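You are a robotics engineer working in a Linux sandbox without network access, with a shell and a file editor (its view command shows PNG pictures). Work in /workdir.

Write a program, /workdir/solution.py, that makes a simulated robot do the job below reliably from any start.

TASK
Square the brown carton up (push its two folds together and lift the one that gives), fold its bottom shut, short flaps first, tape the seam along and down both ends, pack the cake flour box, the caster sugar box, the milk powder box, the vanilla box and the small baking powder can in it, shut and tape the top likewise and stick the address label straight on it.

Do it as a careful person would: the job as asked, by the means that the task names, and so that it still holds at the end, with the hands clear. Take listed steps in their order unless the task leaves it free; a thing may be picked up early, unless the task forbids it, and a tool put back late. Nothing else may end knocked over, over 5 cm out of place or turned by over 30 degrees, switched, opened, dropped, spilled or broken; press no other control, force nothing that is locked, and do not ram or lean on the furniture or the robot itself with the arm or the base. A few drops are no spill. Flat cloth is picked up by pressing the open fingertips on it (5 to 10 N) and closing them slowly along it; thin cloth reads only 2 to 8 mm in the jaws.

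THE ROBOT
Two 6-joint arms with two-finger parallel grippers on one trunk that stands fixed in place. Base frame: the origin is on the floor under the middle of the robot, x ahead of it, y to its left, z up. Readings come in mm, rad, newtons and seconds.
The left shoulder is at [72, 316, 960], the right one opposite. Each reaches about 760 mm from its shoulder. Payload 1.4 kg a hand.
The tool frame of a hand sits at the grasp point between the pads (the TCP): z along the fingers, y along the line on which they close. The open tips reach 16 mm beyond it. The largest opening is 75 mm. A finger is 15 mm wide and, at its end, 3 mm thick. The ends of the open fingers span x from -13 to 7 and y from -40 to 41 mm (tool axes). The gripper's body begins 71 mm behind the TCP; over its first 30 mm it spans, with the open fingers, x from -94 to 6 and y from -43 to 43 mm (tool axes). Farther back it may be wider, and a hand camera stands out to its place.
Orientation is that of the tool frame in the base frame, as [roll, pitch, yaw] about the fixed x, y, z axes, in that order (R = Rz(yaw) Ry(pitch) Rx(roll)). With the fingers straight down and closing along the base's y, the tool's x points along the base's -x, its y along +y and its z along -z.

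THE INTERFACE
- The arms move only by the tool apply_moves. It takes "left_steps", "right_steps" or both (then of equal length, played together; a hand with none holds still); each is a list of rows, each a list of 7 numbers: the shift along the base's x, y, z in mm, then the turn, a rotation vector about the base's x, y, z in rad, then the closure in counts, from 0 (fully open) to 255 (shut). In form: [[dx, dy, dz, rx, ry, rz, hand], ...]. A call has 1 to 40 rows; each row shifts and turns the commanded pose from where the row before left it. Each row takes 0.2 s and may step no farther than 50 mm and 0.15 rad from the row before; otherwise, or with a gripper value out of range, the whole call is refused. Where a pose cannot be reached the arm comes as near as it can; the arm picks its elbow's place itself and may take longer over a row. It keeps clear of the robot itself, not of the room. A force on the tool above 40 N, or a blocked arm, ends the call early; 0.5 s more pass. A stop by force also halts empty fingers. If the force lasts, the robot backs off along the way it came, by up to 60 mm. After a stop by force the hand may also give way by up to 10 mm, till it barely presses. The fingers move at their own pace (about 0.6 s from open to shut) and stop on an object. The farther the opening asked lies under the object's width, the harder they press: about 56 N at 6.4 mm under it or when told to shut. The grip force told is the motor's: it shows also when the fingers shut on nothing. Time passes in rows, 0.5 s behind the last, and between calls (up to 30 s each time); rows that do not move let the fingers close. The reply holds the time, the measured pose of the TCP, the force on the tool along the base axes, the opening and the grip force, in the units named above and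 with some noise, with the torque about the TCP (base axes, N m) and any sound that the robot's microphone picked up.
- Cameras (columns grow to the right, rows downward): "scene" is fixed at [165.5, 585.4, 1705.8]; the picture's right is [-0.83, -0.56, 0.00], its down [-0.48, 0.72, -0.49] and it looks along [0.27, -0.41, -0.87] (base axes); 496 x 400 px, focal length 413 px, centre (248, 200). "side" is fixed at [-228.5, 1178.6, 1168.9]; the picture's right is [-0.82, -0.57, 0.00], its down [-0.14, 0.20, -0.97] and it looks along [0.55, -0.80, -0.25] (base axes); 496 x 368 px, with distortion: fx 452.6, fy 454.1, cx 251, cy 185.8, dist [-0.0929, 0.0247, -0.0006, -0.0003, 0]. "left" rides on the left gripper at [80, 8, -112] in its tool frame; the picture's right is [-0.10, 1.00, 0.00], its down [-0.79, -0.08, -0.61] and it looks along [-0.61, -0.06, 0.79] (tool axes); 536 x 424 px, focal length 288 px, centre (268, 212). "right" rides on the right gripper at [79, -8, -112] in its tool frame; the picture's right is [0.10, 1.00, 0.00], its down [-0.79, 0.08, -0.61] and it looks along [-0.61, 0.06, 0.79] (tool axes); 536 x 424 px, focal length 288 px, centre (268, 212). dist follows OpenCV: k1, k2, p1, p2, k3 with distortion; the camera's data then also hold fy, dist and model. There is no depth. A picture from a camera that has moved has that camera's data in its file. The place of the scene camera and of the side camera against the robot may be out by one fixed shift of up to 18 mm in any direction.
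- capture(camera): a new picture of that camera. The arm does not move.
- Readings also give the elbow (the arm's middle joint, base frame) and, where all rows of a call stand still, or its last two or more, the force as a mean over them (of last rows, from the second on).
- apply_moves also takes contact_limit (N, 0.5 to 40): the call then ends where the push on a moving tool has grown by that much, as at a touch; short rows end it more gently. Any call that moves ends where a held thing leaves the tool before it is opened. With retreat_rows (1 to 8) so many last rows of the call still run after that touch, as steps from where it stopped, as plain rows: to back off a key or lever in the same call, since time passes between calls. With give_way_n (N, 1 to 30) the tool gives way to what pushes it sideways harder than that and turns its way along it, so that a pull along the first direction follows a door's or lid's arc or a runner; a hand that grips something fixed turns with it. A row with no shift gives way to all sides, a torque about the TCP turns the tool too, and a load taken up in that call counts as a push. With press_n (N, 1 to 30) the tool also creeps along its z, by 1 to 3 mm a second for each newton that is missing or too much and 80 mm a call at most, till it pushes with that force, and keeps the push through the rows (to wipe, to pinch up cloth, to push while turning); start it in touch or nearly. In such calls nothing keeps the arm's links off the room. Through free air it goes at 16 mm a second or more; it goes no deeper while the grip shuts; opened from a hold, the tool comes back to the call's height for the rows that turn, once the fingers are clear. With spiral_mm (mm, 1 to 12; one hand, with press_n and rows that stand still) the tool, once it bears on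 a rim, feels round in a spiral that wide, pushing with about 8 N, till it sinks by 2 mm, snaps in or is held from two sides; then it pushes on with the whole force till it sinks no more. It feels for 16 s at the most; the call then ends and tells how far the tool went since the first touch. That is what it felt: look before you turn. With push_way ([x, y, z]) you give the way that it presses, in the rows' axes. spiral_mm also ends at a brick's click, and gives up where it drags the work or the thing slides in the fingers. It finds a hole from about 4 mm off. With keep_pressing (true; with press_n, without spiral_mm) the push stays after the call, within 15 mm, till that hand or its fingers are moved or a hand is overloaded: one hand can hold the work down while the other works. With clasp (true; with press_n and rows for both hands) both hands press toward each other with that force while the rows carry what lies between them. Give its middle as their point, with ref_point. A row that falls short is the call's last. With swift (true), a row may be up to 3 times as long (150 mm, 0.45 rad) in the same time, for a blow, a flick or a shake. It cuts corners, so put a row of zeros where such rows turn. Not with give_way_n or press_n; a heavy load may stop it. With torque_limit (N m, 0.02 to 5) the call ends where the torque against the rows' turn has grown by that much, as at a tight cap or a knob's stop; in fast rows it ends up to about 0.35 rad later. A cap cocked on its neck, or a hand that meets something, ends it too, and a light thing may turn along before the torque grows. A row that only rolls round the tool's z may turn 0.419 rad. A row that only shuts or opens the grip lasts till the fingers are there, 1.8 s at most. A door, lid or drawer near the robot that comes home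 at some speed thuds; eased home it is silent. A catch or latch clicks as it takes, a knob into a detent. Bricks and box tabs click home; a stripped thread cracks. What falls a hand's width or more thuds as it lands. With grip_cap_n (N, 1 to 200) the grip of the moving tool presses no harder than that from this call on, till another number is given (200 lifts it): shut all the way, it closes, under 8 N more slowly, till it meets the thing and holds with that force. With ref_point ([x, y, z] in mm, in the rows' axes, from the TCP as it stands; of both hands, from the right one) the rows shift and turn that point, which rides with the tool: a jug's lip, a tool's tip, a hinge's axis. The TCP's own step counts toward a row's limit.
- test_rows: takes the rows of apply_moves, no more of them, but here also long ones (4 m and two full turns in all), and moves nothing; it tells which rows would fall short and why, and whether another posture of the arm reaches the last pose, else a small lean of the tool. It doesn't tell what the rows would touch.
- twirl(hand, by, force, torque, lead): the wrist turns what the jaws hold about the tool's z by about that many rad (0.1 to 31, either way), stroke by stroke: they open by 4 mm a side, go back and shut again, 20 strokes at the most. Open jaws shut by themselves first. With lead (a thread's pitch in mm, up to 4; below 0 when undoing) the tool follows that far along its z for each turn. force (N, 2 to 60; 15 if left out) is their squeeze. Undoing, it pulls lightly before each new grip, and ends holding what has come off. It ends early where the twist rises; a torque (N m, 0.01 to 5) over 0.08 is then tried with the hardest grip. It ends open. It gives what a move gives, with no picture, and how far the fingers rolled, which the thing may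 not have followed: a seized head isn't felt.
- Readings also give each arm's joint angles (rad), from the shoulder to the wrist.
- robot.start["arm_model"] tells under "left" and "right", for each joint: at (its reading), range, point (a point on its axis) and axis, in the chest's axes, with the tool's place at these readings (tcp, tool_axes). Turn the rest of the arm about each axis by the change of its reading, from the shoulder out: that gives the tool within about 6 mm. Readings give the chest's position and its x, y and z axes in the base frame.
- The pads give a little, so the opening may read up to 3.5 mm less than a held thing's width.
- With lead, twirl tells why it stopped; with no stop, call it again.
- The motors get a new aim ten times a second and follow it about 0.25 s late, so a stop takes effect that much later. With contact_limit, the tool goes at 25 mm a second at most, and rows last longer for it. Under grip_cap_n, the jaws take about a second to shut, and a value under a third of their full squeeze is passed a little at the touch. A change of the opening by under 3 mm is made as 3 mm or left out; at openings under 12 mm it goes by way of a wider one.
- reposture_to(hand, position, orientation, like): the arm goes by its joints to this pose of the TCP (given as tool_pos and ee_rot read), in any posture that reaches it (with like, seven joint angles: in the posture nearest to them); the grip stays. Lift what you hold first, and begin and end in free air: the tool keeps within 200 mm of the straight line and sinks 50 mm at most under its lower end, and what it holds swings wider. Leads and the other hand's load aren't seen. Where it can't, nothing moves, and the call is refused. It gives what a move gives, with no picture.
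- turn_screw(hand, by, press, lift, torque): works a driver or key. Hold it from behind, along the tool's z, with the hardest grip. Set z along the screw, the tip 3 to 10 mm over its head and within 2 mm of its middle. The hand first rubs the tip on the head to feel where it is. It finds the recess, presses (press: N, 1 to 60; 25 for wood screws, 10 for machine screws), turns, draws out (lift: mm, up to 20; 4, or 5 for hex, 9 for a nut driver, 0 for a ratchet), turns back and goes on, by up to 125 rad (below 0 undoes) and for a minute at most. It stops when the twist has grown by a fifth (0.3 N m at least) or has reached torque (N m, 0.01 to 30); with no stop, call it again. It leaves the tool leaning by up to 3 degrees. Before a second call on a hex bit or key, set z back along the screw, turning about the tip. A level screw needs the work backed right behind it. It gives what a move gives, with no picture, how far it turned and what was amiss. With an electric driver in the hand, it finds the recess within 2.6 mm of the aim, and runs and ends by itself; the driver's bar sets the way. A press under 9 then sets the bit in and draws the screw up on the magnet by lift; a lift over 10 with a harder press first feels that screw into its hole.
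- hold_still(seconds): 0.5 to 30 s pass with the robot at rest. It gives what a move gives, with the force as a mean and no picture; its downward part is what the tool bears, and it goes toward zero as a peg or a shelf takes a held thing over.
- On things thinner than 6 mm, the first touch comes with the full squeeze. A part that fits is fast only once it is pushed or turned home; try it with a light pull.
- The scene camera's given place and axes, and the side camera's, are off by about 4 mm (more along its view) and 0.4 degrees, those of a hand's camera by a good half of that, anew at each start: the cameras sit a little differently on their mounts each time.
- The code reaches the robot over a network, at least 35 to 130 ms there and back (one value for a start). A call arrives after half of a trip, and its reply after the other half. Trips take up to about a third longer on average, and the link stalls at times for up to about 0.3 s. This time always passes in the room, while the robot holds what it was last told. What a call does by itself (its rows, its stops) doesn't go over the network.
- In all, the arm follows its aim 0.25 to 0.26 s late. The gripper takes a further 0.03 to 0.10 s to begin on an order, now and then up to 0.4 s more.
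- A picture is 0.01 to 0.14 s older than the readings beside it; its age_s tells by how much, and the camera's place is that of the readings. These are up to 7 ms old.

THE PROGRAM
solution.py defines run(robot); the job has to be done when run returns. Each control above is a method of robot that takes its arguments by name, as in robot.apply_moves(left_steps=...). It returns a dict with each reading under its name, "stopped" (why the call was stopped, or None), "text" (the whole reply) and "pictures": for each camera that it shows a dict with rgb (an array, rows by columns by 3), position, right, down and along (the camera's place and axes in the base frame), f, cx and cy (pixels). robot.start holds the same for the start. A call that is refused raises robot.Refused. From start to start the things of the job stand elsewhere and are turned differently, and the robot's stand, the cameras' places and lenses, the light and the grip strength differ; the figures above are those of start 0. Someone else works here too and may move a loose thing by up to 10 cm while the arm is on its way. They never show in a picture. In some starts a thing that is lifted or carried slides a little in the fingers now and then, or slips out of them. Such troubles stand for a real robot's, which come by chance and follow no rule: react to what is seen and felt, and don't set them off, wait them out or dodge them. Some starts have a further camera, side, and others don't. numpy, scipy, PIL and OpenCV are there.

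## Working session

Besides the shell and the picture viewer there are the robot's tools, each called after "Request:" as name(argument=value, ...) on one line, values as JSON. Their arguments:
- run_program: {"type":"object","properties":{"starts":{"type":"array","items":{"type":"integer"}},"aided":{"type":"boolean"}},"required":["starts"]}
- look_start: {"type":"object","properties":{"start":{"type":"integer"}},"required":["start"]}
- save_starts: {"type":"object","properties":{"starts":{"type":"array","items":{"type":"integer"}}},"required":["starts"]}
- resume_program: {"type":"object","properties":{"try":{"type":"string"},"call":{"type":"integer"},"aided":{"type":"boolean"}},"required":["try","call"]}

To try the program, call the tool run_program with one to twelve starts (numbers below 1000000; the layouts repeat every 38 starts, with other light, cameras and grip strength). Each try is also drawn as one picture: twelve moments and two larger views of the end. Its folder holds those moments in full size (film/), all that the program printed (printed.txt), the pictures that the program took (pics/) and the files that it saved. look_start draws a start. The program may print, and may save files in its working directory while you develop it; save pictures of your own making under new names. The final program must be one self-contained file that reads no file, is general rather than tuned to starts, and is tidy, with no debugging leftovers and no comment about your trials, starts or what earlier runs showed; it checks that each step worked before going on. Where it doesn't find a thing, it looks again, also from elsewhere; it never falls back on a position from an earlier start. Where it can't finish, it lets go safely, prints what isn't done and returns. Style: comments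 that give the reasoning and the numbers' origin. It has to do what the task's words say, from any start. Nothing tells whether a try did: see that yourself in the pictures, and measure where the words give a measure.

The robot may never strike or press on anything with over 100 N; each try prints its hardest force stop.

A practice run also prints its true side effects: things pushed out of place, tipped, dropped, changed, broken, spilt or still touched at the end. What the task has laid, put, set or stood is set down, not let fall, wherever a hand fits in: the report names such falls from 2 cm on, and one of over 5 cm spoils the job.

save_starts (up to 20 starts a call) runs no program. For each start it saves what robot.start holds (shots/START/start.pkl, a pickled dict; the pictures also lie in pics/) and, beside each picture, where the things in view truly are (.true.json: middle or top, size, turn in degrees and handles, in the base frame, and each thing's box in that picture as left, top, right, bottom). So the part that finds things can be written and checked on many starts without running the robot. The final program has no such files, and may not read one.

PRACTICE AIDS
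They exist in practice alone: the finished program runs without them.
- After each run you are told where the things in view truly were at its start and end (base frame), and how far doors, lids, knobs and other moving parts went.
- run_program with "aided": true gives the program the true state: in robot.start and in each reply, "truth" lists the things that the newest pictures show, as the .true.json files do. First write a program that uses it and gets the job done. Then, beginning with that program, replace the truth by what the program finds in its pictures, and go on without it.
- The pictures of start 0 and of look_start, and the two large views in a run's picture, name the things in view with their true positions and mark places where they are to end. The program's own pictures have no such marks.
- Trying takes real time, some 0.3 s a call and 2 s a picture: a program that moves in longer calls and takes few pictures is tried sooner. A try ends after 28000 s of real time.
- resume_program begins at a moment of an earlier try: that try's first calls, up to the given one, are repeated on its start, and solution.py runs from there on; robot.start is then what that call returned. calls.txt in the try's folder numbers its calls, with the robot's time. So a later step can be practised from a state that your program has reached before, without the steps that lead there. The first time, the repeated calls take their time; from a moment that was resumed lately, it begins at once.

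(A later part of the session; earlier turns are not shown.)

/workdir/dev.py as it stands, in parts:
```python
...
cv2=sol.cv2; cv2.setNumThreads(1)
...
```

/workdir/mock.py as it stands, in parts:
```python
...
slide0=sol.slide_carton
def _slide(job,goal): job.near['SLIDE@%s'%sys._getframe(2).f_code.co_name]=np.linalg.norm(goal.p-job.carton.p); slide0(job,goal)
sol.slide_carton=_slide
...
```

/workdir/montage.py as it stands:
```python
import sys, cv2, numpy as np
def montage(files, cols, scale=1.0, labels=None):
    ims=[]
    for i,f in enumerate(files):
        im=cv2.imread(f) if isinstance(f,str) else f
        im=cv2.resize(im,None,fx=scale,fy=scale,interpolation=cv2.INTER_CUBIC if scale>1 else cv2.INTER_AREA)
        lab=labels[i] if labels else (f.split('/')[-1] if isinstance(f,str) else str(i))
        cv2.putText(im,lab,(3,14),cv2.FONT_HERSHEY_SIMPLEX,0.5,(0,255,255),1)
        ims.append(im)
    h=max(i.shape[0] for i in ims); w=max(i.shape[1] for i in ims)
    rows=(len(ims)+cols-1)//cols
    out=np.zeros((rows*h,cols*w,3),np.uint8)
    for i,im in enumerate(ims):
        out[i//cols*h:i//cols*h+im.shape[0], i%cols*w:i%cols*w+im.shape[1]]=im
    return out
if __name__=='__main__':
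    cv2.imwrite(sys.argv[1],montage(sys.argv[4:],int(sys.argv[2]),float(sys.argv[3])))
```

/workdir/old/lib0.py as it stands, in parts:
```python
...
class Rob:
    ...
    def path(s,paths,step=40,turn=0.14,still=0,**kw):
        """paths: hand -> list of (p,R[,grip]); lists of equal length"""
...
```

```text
truly, at the start (base frame, mm): brown carton middle [452.0, 28.0, 742.0], turned -88.0 degrees; cake flour box middle [555.0, 275.0, 764.0], turned -90.0 degrees; brown carton inside top [407.0, 26.0, 818.0], turned -88.0 degrees; caster sugar box middle [470.0, 275.0, 761.0], turned -90.0 degrees; milk powder box middle [393.0, 320.0, 759.0], turned -90.0 degrees; vanilla box middle [325.0, 315.0, 758.0], turned -90.0 degrees; small baking powder can middle [360.0, 217.0, 764.0], turned -90.0 degrees; address label middle [398.0, -553.0, 823.0], turned -85.0 degrees; label feeder middle [424.0, -551.0, 785.0], turned -85.0 degrees; red tape gun middle [475.0, -399.0, 777.0], turned 5.0 degrees; tape board middle [477.0, -475.0, 744.0], turned -85.0 degrees; brown carton right bottom flap middle [374.0, -160.0, 744.0], turned to -0.0 degrees (shut 90.0, open 0.0); brown carton back bottom flap middle [369.0, -125.0, 751.0], turned to 0.0 degrees (shut 90.0, open 0.0); brown carton right wall middle [459.0, -158.0, 744.0], turned to 2.0 degrees (shut 90.0, open 0.0); brown carton back wall middle [457.0, -122.0, 751.0], turned to 178.0 degrees (shut 90.0, open 0.0); white goods tray middle [445.0, 275.0, 746.0], turned -90.0 degrees
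truly, at the end (base frame, mm): brown carton middle [541.0, -105.0, 792.0], turned -106.0 degrees; cake flour box middle [419.0, -117.0, 768.0], turned 74.0 degrees; brown carton inside top [467.0, -84.0, 748.0], turned -106.0 degrees; caster sugar box middle [484.0, -145.0, 765.0], turned 73.0 degrees; milk powder box middle [510.0, -51.0, 762.0], turned 73.0 degrees; vanilla box middle [441.0, -17.0, 761.0], turned 74.0 degrees; small baking powder can middle [431.0, -88.0, 805.0], turned 101.0 degrees; address label middle [500.0, -96.0, 845.0], turned -16.0 degrees; label feeder middle [424.0, -551.0, 785.0], turned -85.0 degrees; red tape gun middle [473.0, -393.0, 777.0], turned 5.0 degrees; tape board middle [477.0, -475.0, 744.0], turned -85.0 degrees; white goods tray middle [445.0, 275.0, 746.0], turned -90.0 degrees; brown carton right wall middle [436.0, -192.0, 792.0], turned to 89.4 degrees (shut 90.0, open 0.0); brown carton right top flap middle [446.0, -155.0, 839.0], turned to 89.9 degrees (shut 90.0, open 0.0); checked tea towel middle [657.0, 475.0, 762.0], its own corners [[574.0, 546.0, 745.0], [574.0, 414.0, 745.0], [729.0, 406.0, 780.0], [699.0, 546.0, 746.0]], 21% lying open; small blue tray middle [655.0, 475.0, 760.0], turned -90.0 degrees
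truly, parts that move: brown carton right bottom flap turns from 90 (shut) to 0 (open) degrees: -0 at the start, -0 to 149.9 on the way, 89.7 at the end; brown carton back bottom flap turns from 90 (shut) to 0 (open) degrees: 0 at the start, -3.7 to 90.3 on the way, 90 at the end; brown carton right wall turns from 90 (shut) to 0 (open) degrees: 2 at the start, 2 to 135 on the way, 89.4 at the end; brown carton back wall turns from 90 (shut) to 0 (open) degrees: 178 at the start, 45 to 178 on the way, 90.6 at the end; brown carton left bottom flap turns from 90 (shut) to 0 (open) degrees: 0 at the start, 0 to 141.1 on the way, 89.7 at the end; brown carton left wall turns from 90 (shut) to 0 (open) degrees: 2 at the start, 2 to 135 on the way, 89.4 at the end; brown carton front bottom flap turns from 90 (shut) to 0 (open) degrees: 0 at the start, -0.7 to 90.3 on the way, 90 at the end; brown carton back top flap turns from 90 (shut) to 0 (open) degrees: 0 at the start, -17.9 to 90.3 on the way, 90.2 at the end
While trying to turn the carton round: the carton is not where it was.
While trying to turn the carton round: the carton is not where it was.

start 317: the program ran to its end; ended at 1916 s after 901 calls; force stops 0; side effects: none; picture: runs/123_start317/film.png
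truly, at the start (base frame, mm): brown carton middle [495.0, 93.0, 742.0], turned -85.0 degrees; cake flour box middle [605.0, 375.0, 764.0], turned -90.0 degrees; brown carton inside top [450.0, 89.0, 818.0], turned -85.0 degrees; caster sugar box middle [520.0, 375.0, 761.0], turned -90.0 degrees; milk powder box middle [443.0, 420.0, 759.0], turned -90.0 degrees; vanilla box middle [375.0, 415.0, 758.0], turned -90.0 degrees; small baking powder can middle [410.0, 317.0, 764.0], turned -90.0 degrees; address label middle [409.0, -441.0, 823.0], turned -87.0 degrees; label feeder middle [435.0, -440.0, 785.0], turned -87.0 degrees; tape board middle [491.0, -365.0, 744.0], turned -87.0 degrees; red tape gun middle [491.0, -290.0, 777.0], turned 3.0 degrees; brown carton right bottom flap middle [425.0, -99.0, 744.0], turned to -0.0 degrees (shut 90.0, open 0.0); white goods tray middle [495.0, 375.0, 746.0], turned -90.0 degrees; brown carton back bottom flap middle [418.0, -64.0, 751.0], turned to 0.0 degrees (shut 90.0, open 0.0); brown carton right wall middle [509.0, -92.0, 744.0], turned to 2.0 degrees (shut 90.0, open 0.0); brown carton back wall middle [507.0, -57.0, 751.0], turned to 178.0 degrees (shut 90.0, open 0.0)
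truly, at the end (base frame, mm): brown carton middle [511.0, 34.0, 792.0], turned -97.0 degrees; cake flour box middle [395.0, -2.0, 767.0], turned 84.0 degrees; brown carton inside top [435.0, 44.0, 748.0], turned -97.0 degrees; caster sugar box middle [464.0, -6.0, 765.0], turned 81.0 degrees; milk powder box middle [470.0, 75.0, 762.0], turned -99.0 degrees; vanilla box middle [402.0, 107.0, 761.0], turned -99.0 degrees; small baking powder can middle [403.0, 26.0, 807.0], turned 93.0 degrees; address label middle [472.0, 40.0, 845.0], turned -7.0 degrees; label feeder middle [435.0, -440.0, 785.0], turned -87.0 degrees; white goods tray middle [495.0, 375.0, 746.0], turned -90.0 degrees; tape board middle [491.0, -365.0, 744.0], turned -87.0 degrees; red tape gun middle [489.0, -282.0, 777.0], turned 3.0 degrees; brown carton left wall middle [449.0, 155.0, 792.0], turned to 89.7 degrees (shut 90.0, open 0.0); brown carton left top flap middle [444.0, 117.0, 839.0], turned to 90.0 degrees (shut 90.0, open 0.0); brown carton left bottom flap middle [444.0, 117.0, 745.0], turned to 89.7 degrees (shut 90.0, open 0.0); checked tea towel middle [707.0, 574.0, 762.0], its own corners [[624.0, 646.0, 745.0], [624.0, 513.0, 745.0], [780.0, 506.0, 780.0], [750.0, 646.0, 746.0]], 21% lying open
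truly, parts that move: brown carton right bottom flap turns from 90 (shut) to 0 (open) degrees: -0 at the start, -0 to 148.4 on the way, 89.7 at the end; brown carton back bottom flap turns from 90 (shut) to 0 (open) degrees: 0 at the start, -9.9 to 90.3 on the way, 90 at the end; brown carton right wall turns from 90 (shut) to 0 (open) degrees: 2 at the start, 2 to 135 on the way, 89.7 at the end; brown carton back wall turns from 90 (shut) to 0 (open) degrees: 178 at the start, 45 to 178 on the way, 90.3 at the end; brown carton left bottom flap turns from 90 (shut) to 0 (open) degrees: 0 at the start, 0 to 142.4 on the way, 89.7 at the end; brown carton left wall turns from 90 (shut) to 0 (open) degrees: 2 at the start, 2 to 135 on the way, 89.7 at the end; brown carton front bottom flap turns from 90 (shut) to 0 (open) degrees: 0 at the start, -1.4 to 90.3 on the way, 90 at the end; brown carton left top flap turns from 90 (shut) to 0 (open) degrees: 0 at the start, -52 to 126.8 on the way, 90 at the end
While trying to square the carton up: the carton is not where it was.
While trying to pack the cake flour box: the cake flour box is not where it was.
While trying to fold a long flap: the carton is not where it was.
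While trying to tape the seam's other half: the tape has not taken everywhere.

start 318: the program ran to its end; ended at 1919 s after 957 calls; force stops 0; side effects: none; picture: runs/123_start318/film.png
truly, at the start (base frame, mm): cake flour box middle [544.0, 418.0, 764.0], turned -89.0 degrees; brown carton inside top [431.0, 145.0, 818.0], turned -118.0 degrees; caster sugar box middle [459.0, 416.0, 761.0], turned -89.0 degrees; milk powder box middle [381.0, 459.0, 759.0], turned -89.0 degrees; vanilla box middle [314.0, 453.0, 758.0], turned -89.0 degrees; small baking powder can middle [351.0, 355.0, 764.0], turned -89.0 degrees; address label middle [403.0, -424.0, 823.0], turned -78.0 degrees; brown carton back bottom flap middle [321.0, 33.0, 751.0], turned to 0.0 degrees (shut 90.0, open 0.0); brown carton right bottom flap middle [308.0, 1.0, 744.0], turned to -0.0 degrees (shut 90.0, open 0.0); brown carton back wall middle [400.0, -8.0, 751.0], turned to 178.0 degrees (shut 90.0, open 0.0); white goods tray middle [434.0, 415.0, 746.0], turned -89.0 degrees; brown carton front bottom flap middle [392.0, 166.0, 742.0], turned to 0.0 degrees (shut 90.0, open 0.0); brown carton back top flap middle [478.0, -50.0, 751.0], turned to 0.0 degrees (shut 90.0, open 0.0); brown carton left bottom flap middle [411.0, 195.0, 748.0], turned to 0.0 degrees (shut 90.0, open 0.0); brown carton left wall middle [486.0, 155.0, 748.0], turned to 2.0 degrees (shut 90.0, open 0.0); brown carton front top flap middle [549.0, 83.0, 742.0], turned to 0.0 degrees (shut 90.0, open 0.0)
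truly, at the end (base frame, mm): brown carton middle [503.0, 32.0, 792.0], turned -99.0 degrees; cake flour box middle [383.0, 2.0, 767.0], turned 82.0 degrees; brown carton inside top [427.0, 44.0, 748.0], turned -99.0 degrees; caster sugar box middle [453.0, -8.0, 765.0], turned 80.0 degrees; milk powder box middle [460.0, 84.0, 762.0], turned 79.0 degrees; vanilla box middle [395.0, 109.0, 761.0], turned -100.0 degrees; small baking powder can middle [394.0, 27.0, 807.0], turned 74.0 degrees; address label middle [464.0, 37.0, 845.0], turned -9.0 degrees; label feeder middle [428.0, -418.0, 785.0], turned -78.0 degrees; white goods tray middle [435.0, 415.0, 746.0], turned -89.0 degrees; tape board middle [470.0, -335.0, 744.0], turned -78.0 degrees; red tape gun middle [450.0, -256.0, 777.0], turned 13.0 degrees; brown carton left wall middle [444.0, 154.0, 792.0], turned to 89.6 degrees (shut 90.0, open 0.0); brown carton left top flap middle [438.0, 116.0, 839.0], turned to 90.0 degrees (shut 90.0, open 0.0); checked tea towel middle [657.0, 624.0, 762.0], its own corners [[574.0, 696.0, 745.0], [574.0, 563.0, 745.0], [730.0, 556.0, 780.0], [700.0, 696.0, 746.0]], 21% lying open; small blue tray middle [655.0, 625.0, 760.0], turned -90.0 degrees
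truly, parts that move: brown carton back bottom flap turns from 90 (shut) to 0 (open) degrees: 0 at the start, -17.4 to 90.3 on the way, 90 at the end; brown carton right bottom flap turns from 90 (shut) to 0 (open) degrees: -0 at the start, -0 to 146 on the way, 89.7 at the end; brown carton back wall turns from 90 (shut) to 0 (open) degrees: 178 at the start, 45 to 178 on the way, 90.4 at the end; brown carton front bottom flap turns from 90 (shut) to 0 (open) degrees: 0 at the start, -1.1 to 90.3 on the way, 90 at the end; brown carton back top flap turns from 90 (shut) to 0 (open) degrees: 0 at the start, -20.7 to 90.3 on the way, 90.3 at the end; brown carton left bottom flap turns from 90 (shut) to 0 (open) degrees: 0 at the start, 0 to 142.7 on the way, 89.7 at the end; brown carton left wall turns from 90 (shut) to 0 (open) degrees: 2 at the start, 2 to 135 on the way, 89.6 at the end; brown carton front top flap turns from 90 (shut) to 0 (open) degrees: 0 at the start, -24.2 to 90.3 on the way, 90.3 at the end
While trying to square the carton up: the fingers are not on the folds.
While trying to stand the carton up: the fingers missed the flap.
While trying to turn the carton round: the carton is not where it was.
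While trying to pack the cake flour box: the cake flour box is not where it was.
While trying to pack the milk powder box: the milk powder box is not where it was.
While trying to fold a long flap: the carton is not where it was.
While trying to turn the carton round: the carton is not where it was.
While trying to lay the label on: the address label is not where it was.
While trying to press the label down: the carton is not where it was.

start 319: the program ran to its end; ended at 1621 s after 783 calls; force stops 0; side effects: none; picture: runs/123_start319/film.png
truly, at the start (base frame, mm): brown carton middle [400.0, 148.0, 742.0], turned -92.0 degrees; cake flour box middle [384.0, 379.0, 764.0], turned 172.0 degrees; brown carton inside top [356.0, 149.0, 818.0], turned -92.0 degrees; caster sugar box middle [396.0, 463.0, 761.0], turned 172.0 degrees; milk powder box middle [452.0, 533.0, 759.0], turned 172.0 degrees; vanilla box middle [456.0, 601.0, 758.0], turned 172.0 degrees; small baking powder can middle [354.0, 581.0, 764.0], turned 172.0 degrees; address label middle [375.0, -378.0, 823.0], turned -88.0 degrees; label feeder middle [401.0, -377.0, 785.0], turned -88.0 degrees; tape board middle [457.0, -303.0, 744.0], turned -88.0 degrees; red tape gun middle [459.0, -228.0, 777.0], turned 2.0 degrees; white goods tray middle [399.0, 488.0, 746.0], turned 172.0 degrees; brown carton right bottom flap middle [308.0, -34.0, 744.0], turned to -0.0 degrees (shut 90.0, open 0.0); brown carton right wall middle [393.0, -37.0, 744.0], turned to 2.0 degrees (shut 90.0, open 0.0); brown carton back bottom flap middle [305.0, 1.0, 751.0], turned to 0.0 degrees (shut 90.0, open 0.0); brown carton right top flap middle [478.0, -41.0, 744.0],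 turned to -0.0 degrees (shut 90.0, open 0.0)
truly, at the end (base frame, mm): brown carton middle [496.0, 44.0, 792.0], turned -96.0 degrees; cake flour box middle [374.0, 13.0, 767.0], turned -97.0 degrees; brown carton inside top [420.0, 52.0, 748.0], turned -96.0 degrees; caster sugar box middle [444.0, 0.0, 765.0], turned -100.0 degrees; milk powder box middle [456.0, 87.0, 762.0], turned -98.0 degrees; vanilla box middle [384.0, 111.0, 761.0], turned -98.0 degrees; address label middle [460.0, 48.0, 845.0], turned -5.0 degrees; label feeder middle [401.0, -377.0, 785.0], turned -88.0 degrees; white goods tray middle [400.0, 488.0, 746.0], turned 172.0 degrees; tape board middle [457.0, -303.0, 744.0], turned -88.0 degrees; red tape gun middle [459.0, -224.0, 777.0], turned 1.0 degrees; brown carton left wall middle [431.0, 162.0, 792.0], turned to 89.2 degrees (shut 90.0, open 0.0); brown carton left top flap middle [428.0, 124.0, 839.0], turned to 90.0 degrees (shut 90.0, open 0.0); checked tea towel middle [657.0, 624.0, 762.0], its own corners [[574.0, 696.0, 745.0], [574.0, 563.0, 745.0], [730.0, 556.0, 780.0], [700.0, 696.0, 746.0]], 21% lying open; small blue tray middle [655.0, 625.0, 760.0], turned -90.0 degrees; brown carton left bottom flap middle [428.0, 124.0, 745.0], turned to 89.7 degrees (shut 90.0, open 0.0)
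truly, parts that move: brown carton right bottom flap turns from 90 (shut) to 0 (open) degrees: -0 at the start, -0 to 149.6 on the way, 89.7 at the end; brown carton right wall turns from 90 (shut) to 0 (open) degrees: 2 at the start, 2 to 135 on the way, 89.2 at the end; brown carton back bottom flap turns from 90 (shut) to 0 (open) degrees: 0 at the start, -18.7 to 90.3 on the way, 90 at the end; brown carton right top flap turns from 90 (shut) to 0 (open) degrees: -0 at the start, -64.8 to 124.5 on the way, 90 at the end; brown carton left bottom flap turns from 90 (shut) to 0 (open) degrees: 0 at the start, 0 to 143.7 on the way, 89.7 at the end; brown carton front bottom flap turns from 90 (shut) to 0 (open) degrees: 0 at the start, -0.3 to 90.3 on the way, 90 at the end; brown carton left wall turns from 90 (shut) to 0 (open) degrees: 2 at the start, 2 to 135 on the way, 89.2 at the end; brown carton left top flap turns from 90 (shut) to 0 (open) degrees: 0 at the start, -59.1 to 127.1 on the way, 90 at the end

start 320: the program ran to its end; ended at 1737 s after 844 calls; force stops 0; side effects: none; picture: runs/123_start320/film.png
truly, at the start (base frame, mm): brown carton middle [431.0, 111.0, 742.0], turned -103.0 degrees; cake flour box middle [419.0, 615.0, 764.0], turned -11.0 degrees; brown carton inside top [388.0, 121.0, 818.0], turned -103.0 degrees; caster sugar box middle [403.0, 531.0, 761.0], turned -11.0 degrees; milk powder box middle [344.0, 464.0, 759.0], turned -11.0 degrees; vanilla box middle [336.0, 396.0, 758.0], turned -11.0 degrees; small baking powder can middle [439.0, 412.0, 764.0], turned -11.0 degrees; address label middle [379.0, -398.0, 823.0], turned -92.0 degrees; label feeder middle [405.0, -399.0, 785.0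], turned -92.0 degrees; tape board middle [467.0, -330.0, 744.0], turned -92.0 degrees; red tape gun middle [474.0, -255.0, 777.0], turned -2.0 degrees; white goods tray middle [398.0, 507.0, 746.0], turned -11.0 degrees; brown carton right wall middle [391.0, -69.0, 744.0], turned to 2.0 degrees (shut 90.0, open 0.0); brown carton right bottom flap middle [308.0, -51.0, 744.0], turned to -0.0 degrees (shut 90.0, open 0.0); brown carton right top flap middle [474.0, -88.0, 744.0], turned to -0.0 degrees (shut 90.0, open 0.0); brown carton back wall middle [398.0, -35.0, 751.0], turned to 178.0 degrees (shut 90.0, open 0.0)
truly, at the end (base frame, mm): brown carton middle [485.0, 79.0, 792.0], turned -95.0 degrees; cake flour box middle [370.0, 36.0, 767.0], turned 86.0 degrees; brown carton inside top [408.0, 85.0, 748.0], turned -95.0 degrees; caster sugar box middle [439.0, 34.0, 765.0], turned 85.0 degrees; milk powder box middle [449.0, 125.0, 762.0], turned 86.0 degrees; vanilla box middle [373.0, 146.0, 761.0], turned 86.0 degrees; small baking powder can middle [374.0, 63.0, 807.0], turned 173.0 degrees; address label middle [449.0, 82.0, 845.0], turned -4.0 degrees; label feeder middle [405.0, -399.0, 785.0], turned -92.0 degrees; white goods tray middle [398.0, 507.0, 746.0], turned -11.0 degrees; tape board middle [467.0, -330.0, 744.0], turned -92.0 degrees; red tape gun middle [472.0, -254.0, 777.0], turned -2.0 degrees; brown carton left wall middle [417.0, 196.0, 792.0], turned to 89.3 degrees (shut 90.0, open 0.0); brown carton left top flap middle [414.0, 158.0, 839.0], turned to 90.0 degrees (shut 90.0, open 0.0); brown carton left bottom flap middle [414.0, 158.0, 745.0], turned to 89.7 degrees (shut 90.0, open 0.0); brown carton back top flap middle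 [369.0, 87.0, 843.0], turned to 90.2 degrees (shut 90.0, open 0.0)
truly, parts that move: brown carton right wall turns from 90 (shut) to 0 (open) degrees: 2 at the start, 2 to 135 on the way, 89.3 at the end; brown carton right bottom flap turns from 90 (shut) to 0 (open) degrees: -0 at the start, -0 to 147.5 on the way, 89.7 at the end; brown carton right top flap turns from 90 (shut) to 0 (open) degrees: -0 at the start, -63.1 to 98.6 on the way, 89.9 at the end; brown carton back wall turns from 90 (shut) to 0 (open) degrees: 178 at the start, 45 to 178 on the way, 90.7 at the end; brown carton left bottom flap turns from 90 (shut) to 0 (open) degrees: 0 at the start, 0 to 142.1 on the way, 89.7 at the end; brown carton left wall turns from 90 (shut) to 0 (open) degrees: 2 at the start, 2 to 135 on the way, 89.3 at the end; brown carton front bottom flap turns from 90 (shut) to 0 (open) degrees: 0 at the start, -2.3 to 90.3 on the way, 90 at the end; brown carton left top flap turns from 90 (shut) to 0 (open) degrees: 0 at the start, -64.7 to 127.6 on the way, 90 at the end
While trying to pack the milk powder box: the milk powder box is not where it was.
While trying to pack the vanilla box: the vanilla box is not where it was.

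start 321: the program ran to its end; ended at 1816 s after 903 calls; force stops 0; side effects: none; picture: runs/123_start321/film.png
truly, at the start (base frame, mm): brown carton middle [502.0, 124.0, 742.0], turned -91.0 degrees; cake flour box middle [475.0, 328.0, 764.0], turned -177.0 degrees; brown carton inside top [458.0, 125.0, 818.0], turned -91.0 degrees; caster sugar box middle [470.0, 412.0, 761.0], turned -177.0 degrees; milk powder box middle [510.0, 492.0, 759.0], turned -177.0 degrees; vanilla box middle [501.0, 560.0, 758.0], turned -177.0 degrees; small baking powder can middle [405.0, 519.0, 764.0], turned -177.0 degrees; address label middle [431.0, -364.0, 823.0], turned -87.0 degrees; brown carton back bottom flap middle [410.0, -24.0, 751.0], turned to 0.0 degrees (shut 90.0, open 0.0); white goods tray middle [468.0, 437.0, 746.0], turned -177.0 degrees; brown carton right bottom flap middle [413.0, -59.0, 744.0], turned to -0.0 degrees (shut 90.0, open 0.0); brown carton front bottom flap middle [413.0, 126.0, 742.0], turned to 0.0 degrees (shut 90.0, open 0.0); brown carton left bottom flap middle [418.0, 161.0, 748.0], turned to 0.0 degrees (shut 90.0, open 0.0); brown carton back wall middle [499.0, -26.0, 751.0], turned to 178.0 degrees (shut 90.0, open 0.0); brown carton left wall middle [503.0, 159.0, 748.0], turned to 2.0 degrees (shut 90.0, open 0.0); brown carton back top flap middle [588.0, -28.0, 751.0], turned to 0.0 degrees (shut 90.0, open 0.0)
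truly, at the end (base frame, mm): brown carton middle [517.0, 36.0, 792.0], turned -96.0 degrees; cake flour box middle [402.0, 4.0, 767.0], turned -96.0 degrees; brown carton inside top [441.0, 44.0, 748.0], turned -96.0 degrees; caster sugar box middle [470.0, -8.0, 765.0], turned -97.0 degrees; milk powder box middle [481.0, 81.0, 762.0], turned -95.0 degrees; vanilla box middle [409.0, 106.0, 761.0], turned -97.0 degrees; small baking powder can middle [407.0, 33.0, 805.0], turned -15.0 degrees; address label middle [474.0, 37.0, 845.0], turned -4.0 degrees; label feeder middle [457.0, -363.0, 785.0], turned -87.0 degrees; white goods tray middle [468.0, 438.0, 746.0], turned -177.0 degrees; tape board middle [512.0, -288.0, 744.0], turned -87.0 degrees; red tape gun middle [510.0, -214.0, 777.0], turned 3.0 degrees; brown carton left wall middle [453.0, 154.0, 792.0], turned to 89.3 degrees (shut 90.0, open 0.0); brown carton left top flap middle [449.0, 116.0, 839.0], turned to 89.9 degrees (shut 90.0, open 0.0)
truly, parts that move: brown carton back bottom flap turns from 90 (shut) to 0 (open) degrees: 0 at the start, -17.8 to 90.3 on the way, 90 at the end; brown carton right bottom flap turns from 90 (shut) to 0 (open) degrees: -0 at the start, -0.1 to 147.5 on the way, 89.7 at the end; brown carton front bottom flap turns from 90 (shut) to 0 (open) degrees: 0 at the start, 0 to 90.3 on the way, 90 at the end; brown carton left bottom flap turns from 90 (shut) to 0 (open) degrees: 0 at the start, 0 to 144 on the way, 89.7 at the end; brown carton back wall turns from 90 (shut) to 0 (open) degrees: 178 at the start, 45 to 178 on the way, 90.7 at the end; brown carton left wall turns from 90 (shut) to 0 (open) degrees: 2 at the start, 2 to 135 on the way, 89.3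 at the end; brown carton back top flap turns from 90 (shut) to 0 (open) degrees: 0 at the start, -18.1 to 90.3 on the way, 90.2 at the end; brown carton left top flap turns from 90 (shut) to 0 (open) degrees: 0 at the start, -65.8 to 127.8 on the way, 89.9 at the end
While trying to tape the seam's other half: stopped in row 8 (right hand): the held thing left the tool; the commanded pose is now the measured one.
While trying to tape the seam's other half: stopped in row 7 (right hand): the held thing left the tool; the commanded pose is now the measured one.
While trying to pack the caster sugar box: stopped in row 4 (left hand): the held thing left the tool; the commanded pose is now the measured one.
```

```bash
cd /workdir && sed -i 's/def _slide(job,goal)/def _slide(job,goal,*r)/' mock.py; grep -n "_slide" mock.py; python3 - <<'EOF'
import cv2,glob,numpy as np
from montage import montage
im=cv2.imread('runs/123_start310/film.png'); print(im.shape)
ims=[]
for s in range(310,322):
    f=sorted(glob.glob(f'runs/123_start{s}/film/*.png'))[-1]; im=cv2.imread(f); cv2.putText(im,str(s),(5,25),0,0.9,(0,255,255),2); ims.append(im)
print(ims[0].shape)
cv2.imwrite('v/a.png',montage(ims,4,0.8))
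EOF
```

```text
55:def _slide(job,goal,*r): job.near['SLIDE@%s'%sys._getframe(2).f_code.co_name]=np.linalg.norm(goal.p-job.carton.p); slide0(job,goal)
56:sol.slide_carton=_slide
(1000, 1280, 3)
(400, 640, 3)
```

View /workdir/v/a.png

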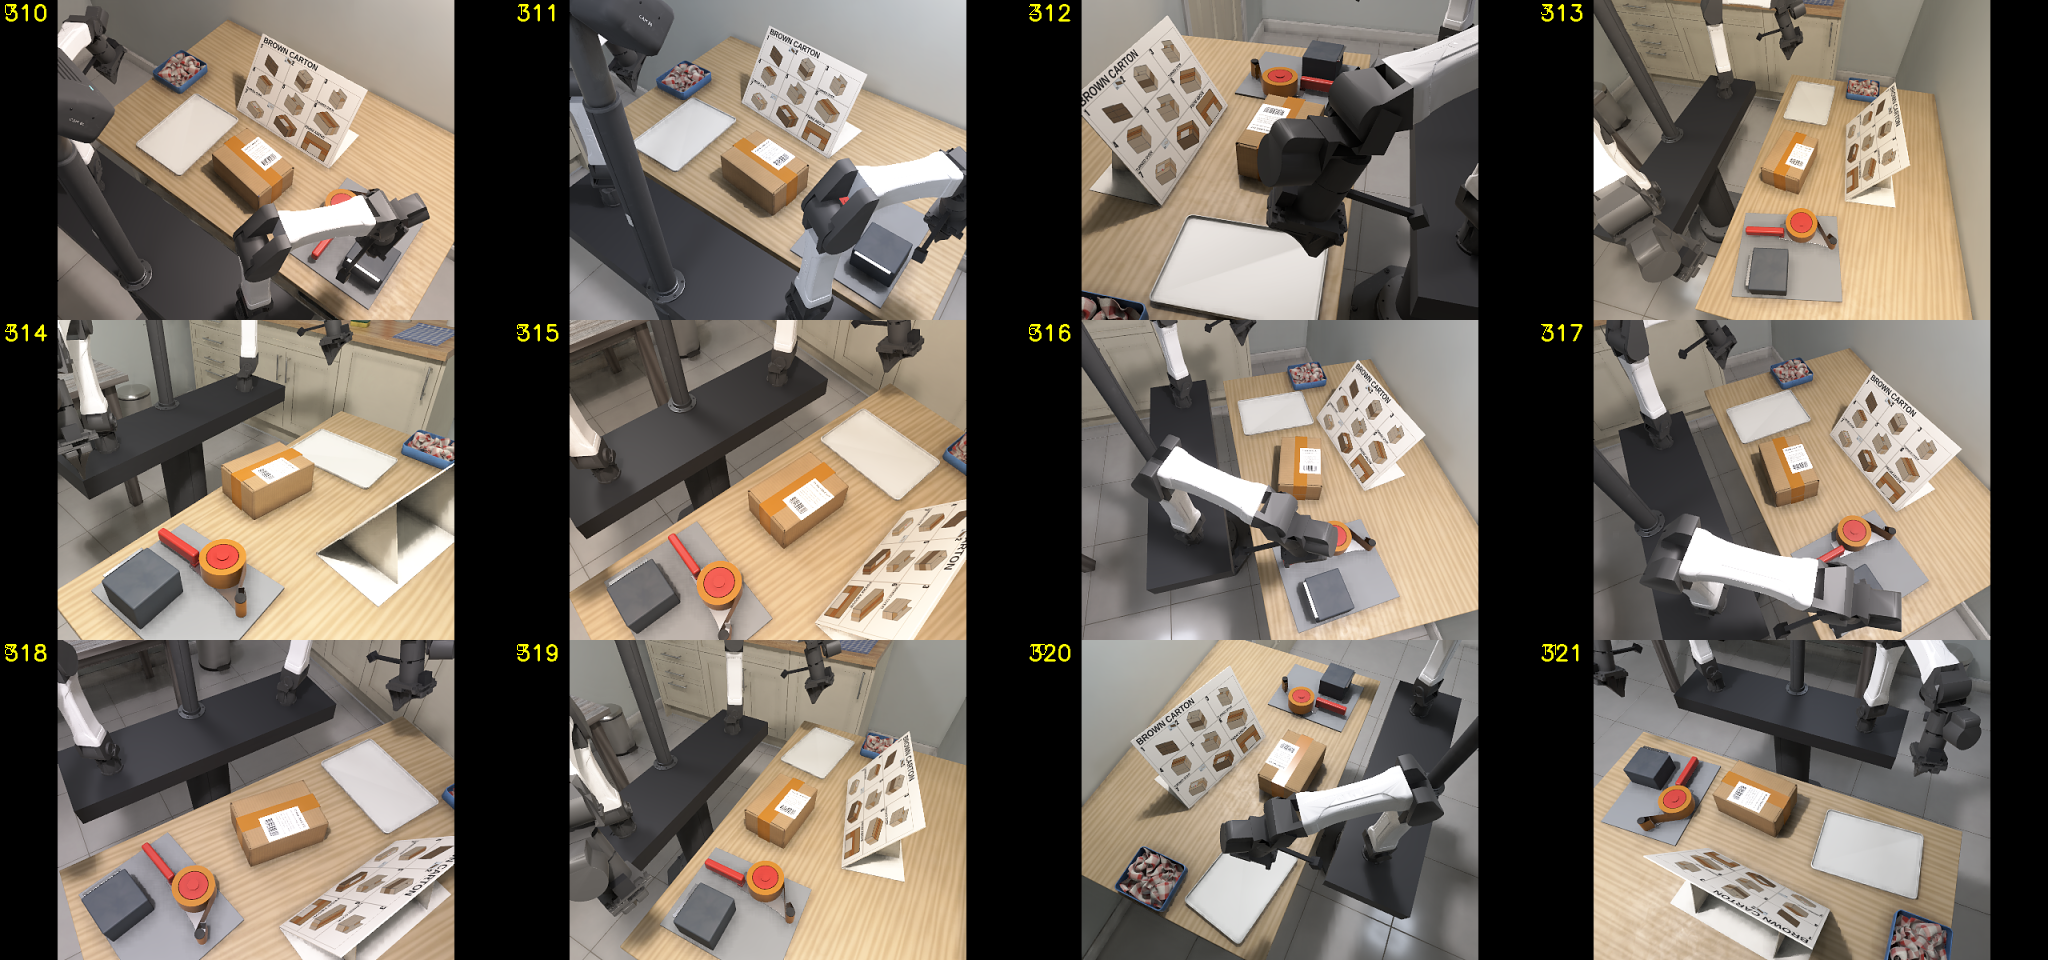

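View /workdir/runs/123_start321/film.png

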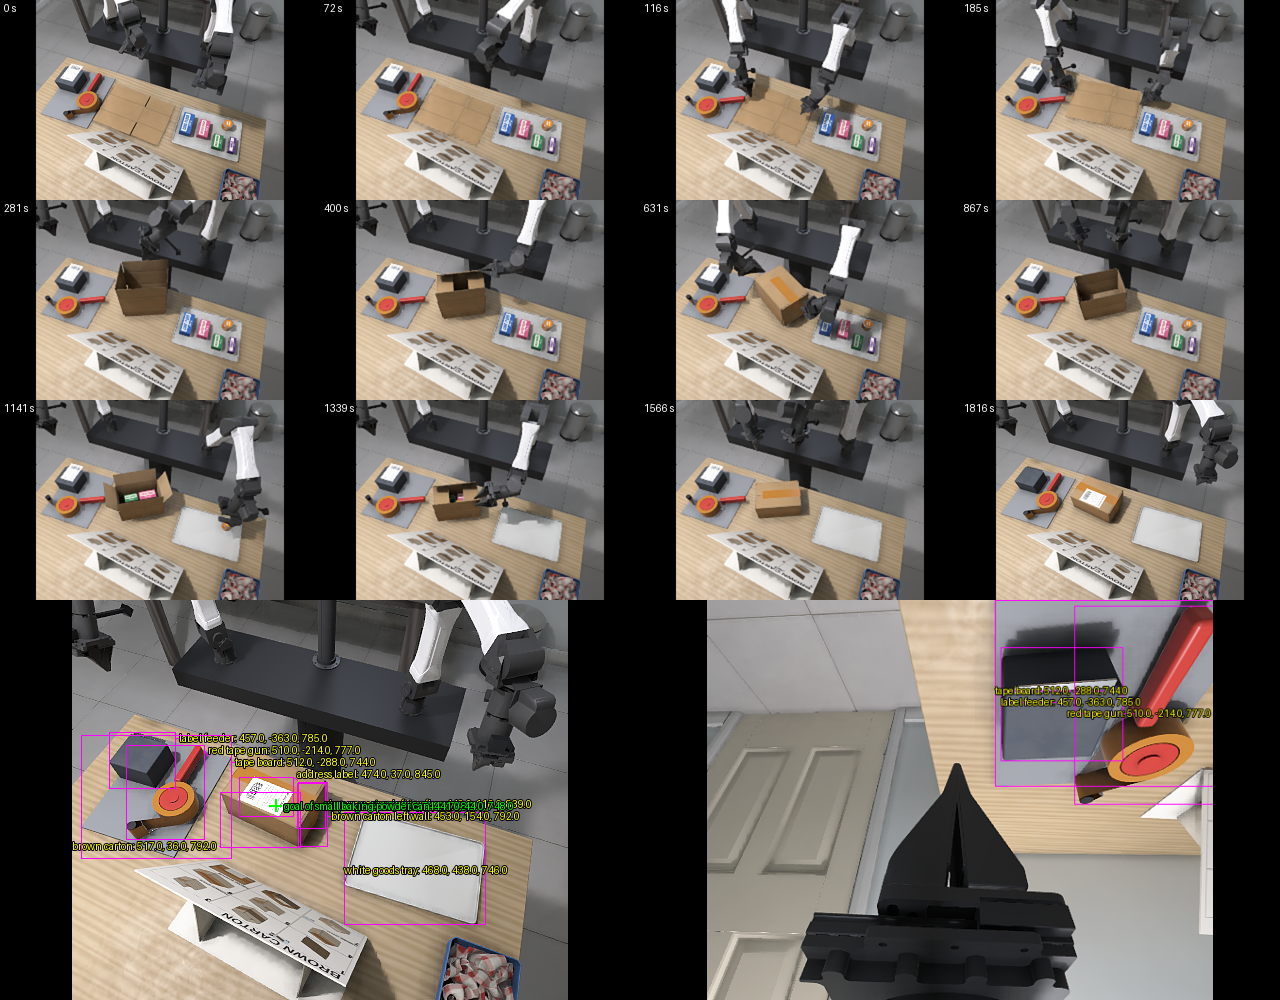

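Request:
save_starts(starts=[310,314,315,317,318,319,321])

```text
shots/310: start.pkl, pics/000_scene.true.json, pics/000_right.true.json, pics/000_left.true.json, pics/000_side.true.json
shots/314: start.pkl, pics/000_scene.true.json, pics/000_right.true.json, pics/000_left.true.json, pics/000_side.true.json
shots/315: start.pkl, pics/000_scene.true.json, pics/000_right.true.json, pics/000_left.true.json, pics/000_side.true.json
shots/317: start.pkl, pics/000_scene.true.json, pics/000_right.true.json, pics/000_left.true.json, pics/000_side.true.json
shots/318: start.pkl, pics/000_scene.true.json, pics/000_right.true.json, pics/000_left.true.json, pics/000_side.true.json
shots/319: start.pkl, pics/000_scene.true.json, pics/000_right.true.json, pics/000_left.true.json, pics/000_side.true.json
shots/321: start.pkl, pics/000_scene.true.json, pics/000_right.true.json, pics/000_left.true.json, pics/000_side.true.json
```

```bash
cd /workdir && grep -n reposture runs/123_start315/calls.txt; python3 - <<'EOF'
import glob,os
d='/workdir/runs/123_start315'
pics=sorted((int(os.path.basename(f).split('_')[0]),os.path.basename(f)) for f in glob.glob(d+'/pics/*.png')); pics=[p for p in pics if p[0]]
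L=[l.split() for l in open(d+'/calls.txt')]
k=[i for i,l in enumerate(L) if 'reposture_to' in l][0]
it=iter(pics); 
for i,l in enumerate(L):
    p=next(it)[1] if 'capture' in l else ''
    if k-32<i<k+40: print(*l,p,end='; ')
EOF
cat src/b_room.py
```

```text
475:475 993.5 s reposture_to
478:478 997.2 s reposture_to
444 928.8 s capture 489_left.png; 445 928.9 s capture 490_right.png; 446 935.2 s apply_moves ; 447 936.2 s apply_moves ; 448 936.2 s capture 494_left.png; 449 937.2 s apply_moves ; 450 938.2 s apply_moves ; 451 939.1 s apply_moves ; 452 940.5 s apply_moves ; 453 943.9 s apply_moves ; 454 945.3 s apply_moves ; 455 950.2 s apply_moves ; 456 951.2 s apply_moves ; 457 952.3 s apply_moves ; 458 952.3 s capture 504_left.png; 459 955.1 s apply_moves ; 460 956.1 s apply_moves ; 461 958.0 s apply_moves ; 462 959.4 s apply_moves ; 463 960.2 s apply_moves ; 464 962.7 s apply_moves ; 465 966.5 s apply_moves ; 466 968.3 s apply_moves ; 467 968.4 s capture 513_left.png; 468 968.5 s capture 514_right.png; 469 986.7 s apply_moves ; 470 987.9 s apply_moves ; 471 989.1 s apply_moves ; 472 990.1 s apply_moves ; 473 991.1 s apply_moves ; 474 992.7 s apply_moves ; 475 993.5 s reposture_to ; 476 994.5 s apply_moves ; 477 996.4 s apply_moves ; 478 997.2 s reposture_to ; 479 1006.4 s apply_moves ; 480 1007.7 s apply_moves ; 481 1008.5 s apply_moves ; 482 1008.6 s capture 529_left.png; 483 1008.6 s capture 530_right.png; 484 1014.3 s apply_moves ; 485 1015.0 s apply_moves ; 486 1015.1 s capture 533_left.png; 487 1026.0 s apply_moves ; 488 1027.0 s apply_moves ; 489 1028.0 s apply_moves ; 490 1028.1 s capture 537_left.png; 491 1028.2 s capture 538_right.png; 492 1029.7 s apply_moves ; 493 1031.5 s apply_moves ; 494 1033.2 s apply_moves ; 495 1042.6 s apply_moves ; 496 1044.4 s apply_moves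 ; 497 1045.2 s apply_moves ; 498 1045.2 s capture 546_left.png; 499 1045.3 s capture 547_right.png; 500 1051.6 s apply_moves ; 501 1052.6 s apply_moves ; 502 1053.5 s apply_moves ; 503 1053.6 s capture 551_left.png; 504 1054.6 s apply_moves ; 505 1055.6 s apply_moves ; 506 1056.5 s apply_moves ; 507 1057.9 s apply_moves ; 508 1061.3 s apply_moves ; 509 1062.7 s apply_moves ; 510 1068.5 s apply_moves ; 511 1069.5 s apply_moves ; 512 1070.5 s apply_moves ; 513 1070.5 s capture 561_left.png; 514 1073.0 s apply_moves ; # ----------------------------------------------------------------------------------------------
# Keeping clear: the things are boxes, and an arm is a cloud of points and balls.
# ----------------------------------------------------------------------------------------------
TABLE = 740.0


class Box:
    def __init__(self, p, R, size):
        self.p, self.R, self.size = np.asarray(p, float), R, np.asarray(size, float)

    def corners(self):
        return self.p + (np.array(list(product((-0.5, 0.5), repeat=3))) * self.size) @ self.R.T


def gaps(balls, boxes):
    """The least distance from balls (x, y, z, radius) to each box; below zero they are inside."""
    axes = np.array([box.R for box in boxes])
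    local = balls[:, :3] @ axes - np.einsum("bi,bij->bj", np.array([box.p for box in boxes]), axes)[:, None]
    over = np.abs(local) - np.array([box.size for box in boxes])[:, None] / 2
    return (np.linalg.norm(np.maximum(over, 0), axis=2) + np.minimum(over.max(2), 0) - balls[:, 3]).min(1)


def apartness(a, b):
    return (cdist(a[:, :3], b[:, :3]) - a[:, 3:] - b[:, 3]).min()


def carried(balls, p, R):
    return np.column_stack([p + balls[:, :3] @ R.T, balls[:, 3]])


def rod(a, b, radius, count):
    return np.column_stack([np.linspace(a, b, count), np.full(count, radius)])


# The gripper in tool axes, as stated and as measured in the scene camera's pictures: a finger is a
# wedge from its 20 x 3 mm end to its 110 x 25 mm root; behind come rail, motor and camera.
FINGER = np.vstack([rod((x0, y0, 16), (x1, y1, -58), 0, 8) for y0, y1 in ((0, 0), (3, 25))
                    for x0, x1 in zip(np.linspace(-13, 7, 5), np.linspace(-107, 7, 5))])
HAND_BODY = np.vstack([rod((x, -33, -75), (x, 33, -75), 12, 5) for x in np.linspace(-88, -6, 5)]
                      + [rod((-44, 0, -110), (-44, 0, -170), 30, 3), rod((-83, 0, -98), (-83, 0, -98), 18, 1),
                         rod((0, 0, -122), (55, 0, -122), 8, 4), rod((82, -8, -123), (82, 8, -123), 21, 2)])


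def arm_balls(hand, q, width, held=None):
    """The arm from the elbow on, with what it holds (balls in tool axes)."""
    p, R, points, axes = chain(hand, q)
    finger, normal = FINGER + [0, width / 2, 0, 0], -SIDE[hand] * axes[4]
    on_tool = [finger, finger * [1, -1, 1, 1], HAND_BODY] + ([] if held is None else [held])
    knuckle = points[3] - 40 * normal
    return np.vstack([carried(np.vstack(on_tool), p, R), rod(points[4] - 70 * normal, points[4] - 40 * normal, 32, 2),
                      rod(knuckle - 14 * axes[3], knuckle + 14 * axes[3], 35, 2), rod(points[2], points[3], 30, 8)])


class Room:
    """The things round the arms, each a list of boxes under its name."""

    def __init__(self):
        # The robot's beam is taken 8 mm larger all round, as the robot keeps its arms that far from it.
        square = np.eye(3)
        self.things = {"table": [Box((700, 0, TABLE - 50), square, (1060, 1800, 100))],
                       "robot": [Box((34, 0, 830), square, (284, 856, 82)), Box((0, 0, 1300), square, (70, 70, 900))]}

    def boxes(self, but=()):
        return [box for name, boxes in self.things.items() if name not in but for box in boxes]

    def clearance(self, balls, others=None, but=()):
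        least = gaps(balls, self.boxes(but)).min()
        if others is not None:
            least = min(least, apartness(balls, others))
        return least

    def route(self, arm, goal, others):
        """Postures that take an arm to a goal, with as wide a margin as can be had."""
        for margin, leeway in ((24, 2), (12, 5), (5, 10)):
            way = self.way_with(margin, leeway, arm, goal, others)
            if way:
                return way
        raise Trouble(f"the {arm.hand} arm finds no free way to {np.round(goal[0])}")

    def way_with(self, margin, leeway, arm, goal, others):
        """Near an end that has less than the margin, what it has less the leeway will do.

        The shortest way over a net of postures is tried, and where it fails that link is struck out.
        """
        hand, width = arm.hand, max(arm.width, 75 * (1 - arm.grip / 255))

        def free(q):
            return self.clearance(arm_balls(hand, q, width, arm.held), others)

        ends = [joints_for(hand, *pose[:2])[0] for pose in (arm.aim, goal)]
        allowed = [(pose, free(q)) for pose, q in zip((arm.aim, goal), ends)]

        def fine(q):
            here = pose_at(hand, q)
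            return free(q) >= min(margin, *(have - leeway + 0.2 * np.linalg.norm(here[0] - pose[0]) for pose, have in allowed))

        def steps(a, b):
            count = int(np.abs((b - a) * JOINT_LEVER).sum() / 22) + 1
            return [a + (b - a) * (k + 1) / count for k in range(count)]

        dice, nodes, verdicts = np.random.default_rng(0), list(ends), {}
        for spread in (0, 0.12, 0.25, 0.4, 0.5):
            if spread:
                near = [joints_for(hand, p + far * way, R)[0]
                        for p, R in (arm.aim[:2], goal[:2]) for far in (250 * spread, 500 * spread)
                        for way in (Z, -R[:, 2], unit(Z - R[:, 2]), SIDE[hand] * Y, unit(SIDE[hand] * Y - R[:, 2]), -X, X)]
                near += [ends[0] + dice.uniform(-0.1, 1.1) * (ends[1] - ends[0]) + dice.normal(0, spread, 6) for _ in range(50)]
                nodes += [q for q in np.clip(near, *(JOINT_RANGE + [0.06, -0.06]).T)
                          if joints_for(hand, *pose_at(hand, q))[1] > 0.03 and fine(q)]
            lengths = cdist(np.array(nodes) * JOINT_LEVER, np.array(nodes) * JOINT_LEVER) + 40
            for _ in range(120):
                for (i, j), good in verdicts.items():
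                    lengths[i, j] *= good
                before = dijkstra(lengths, indices=0, return_predecessors=True)[1]
                if before[1] < 0:
                    break
                way = [1]
                while way[0] != 0:
                    way.insert(0, before[way[0]])
                for i, j in zip(way, way[1:]):
                    if (i, j) not in verdicts:
                        between_them = steps(nodes[i], nodes[j])
                        verdicts[i, j] = verdicts[j, i] = all(map(fine, between_them[1::2] + between_them[::2]))
                    if not verdicts[i, j]:
                        break
                else:
                    return [nodes[i] for i in way]
        return None
```

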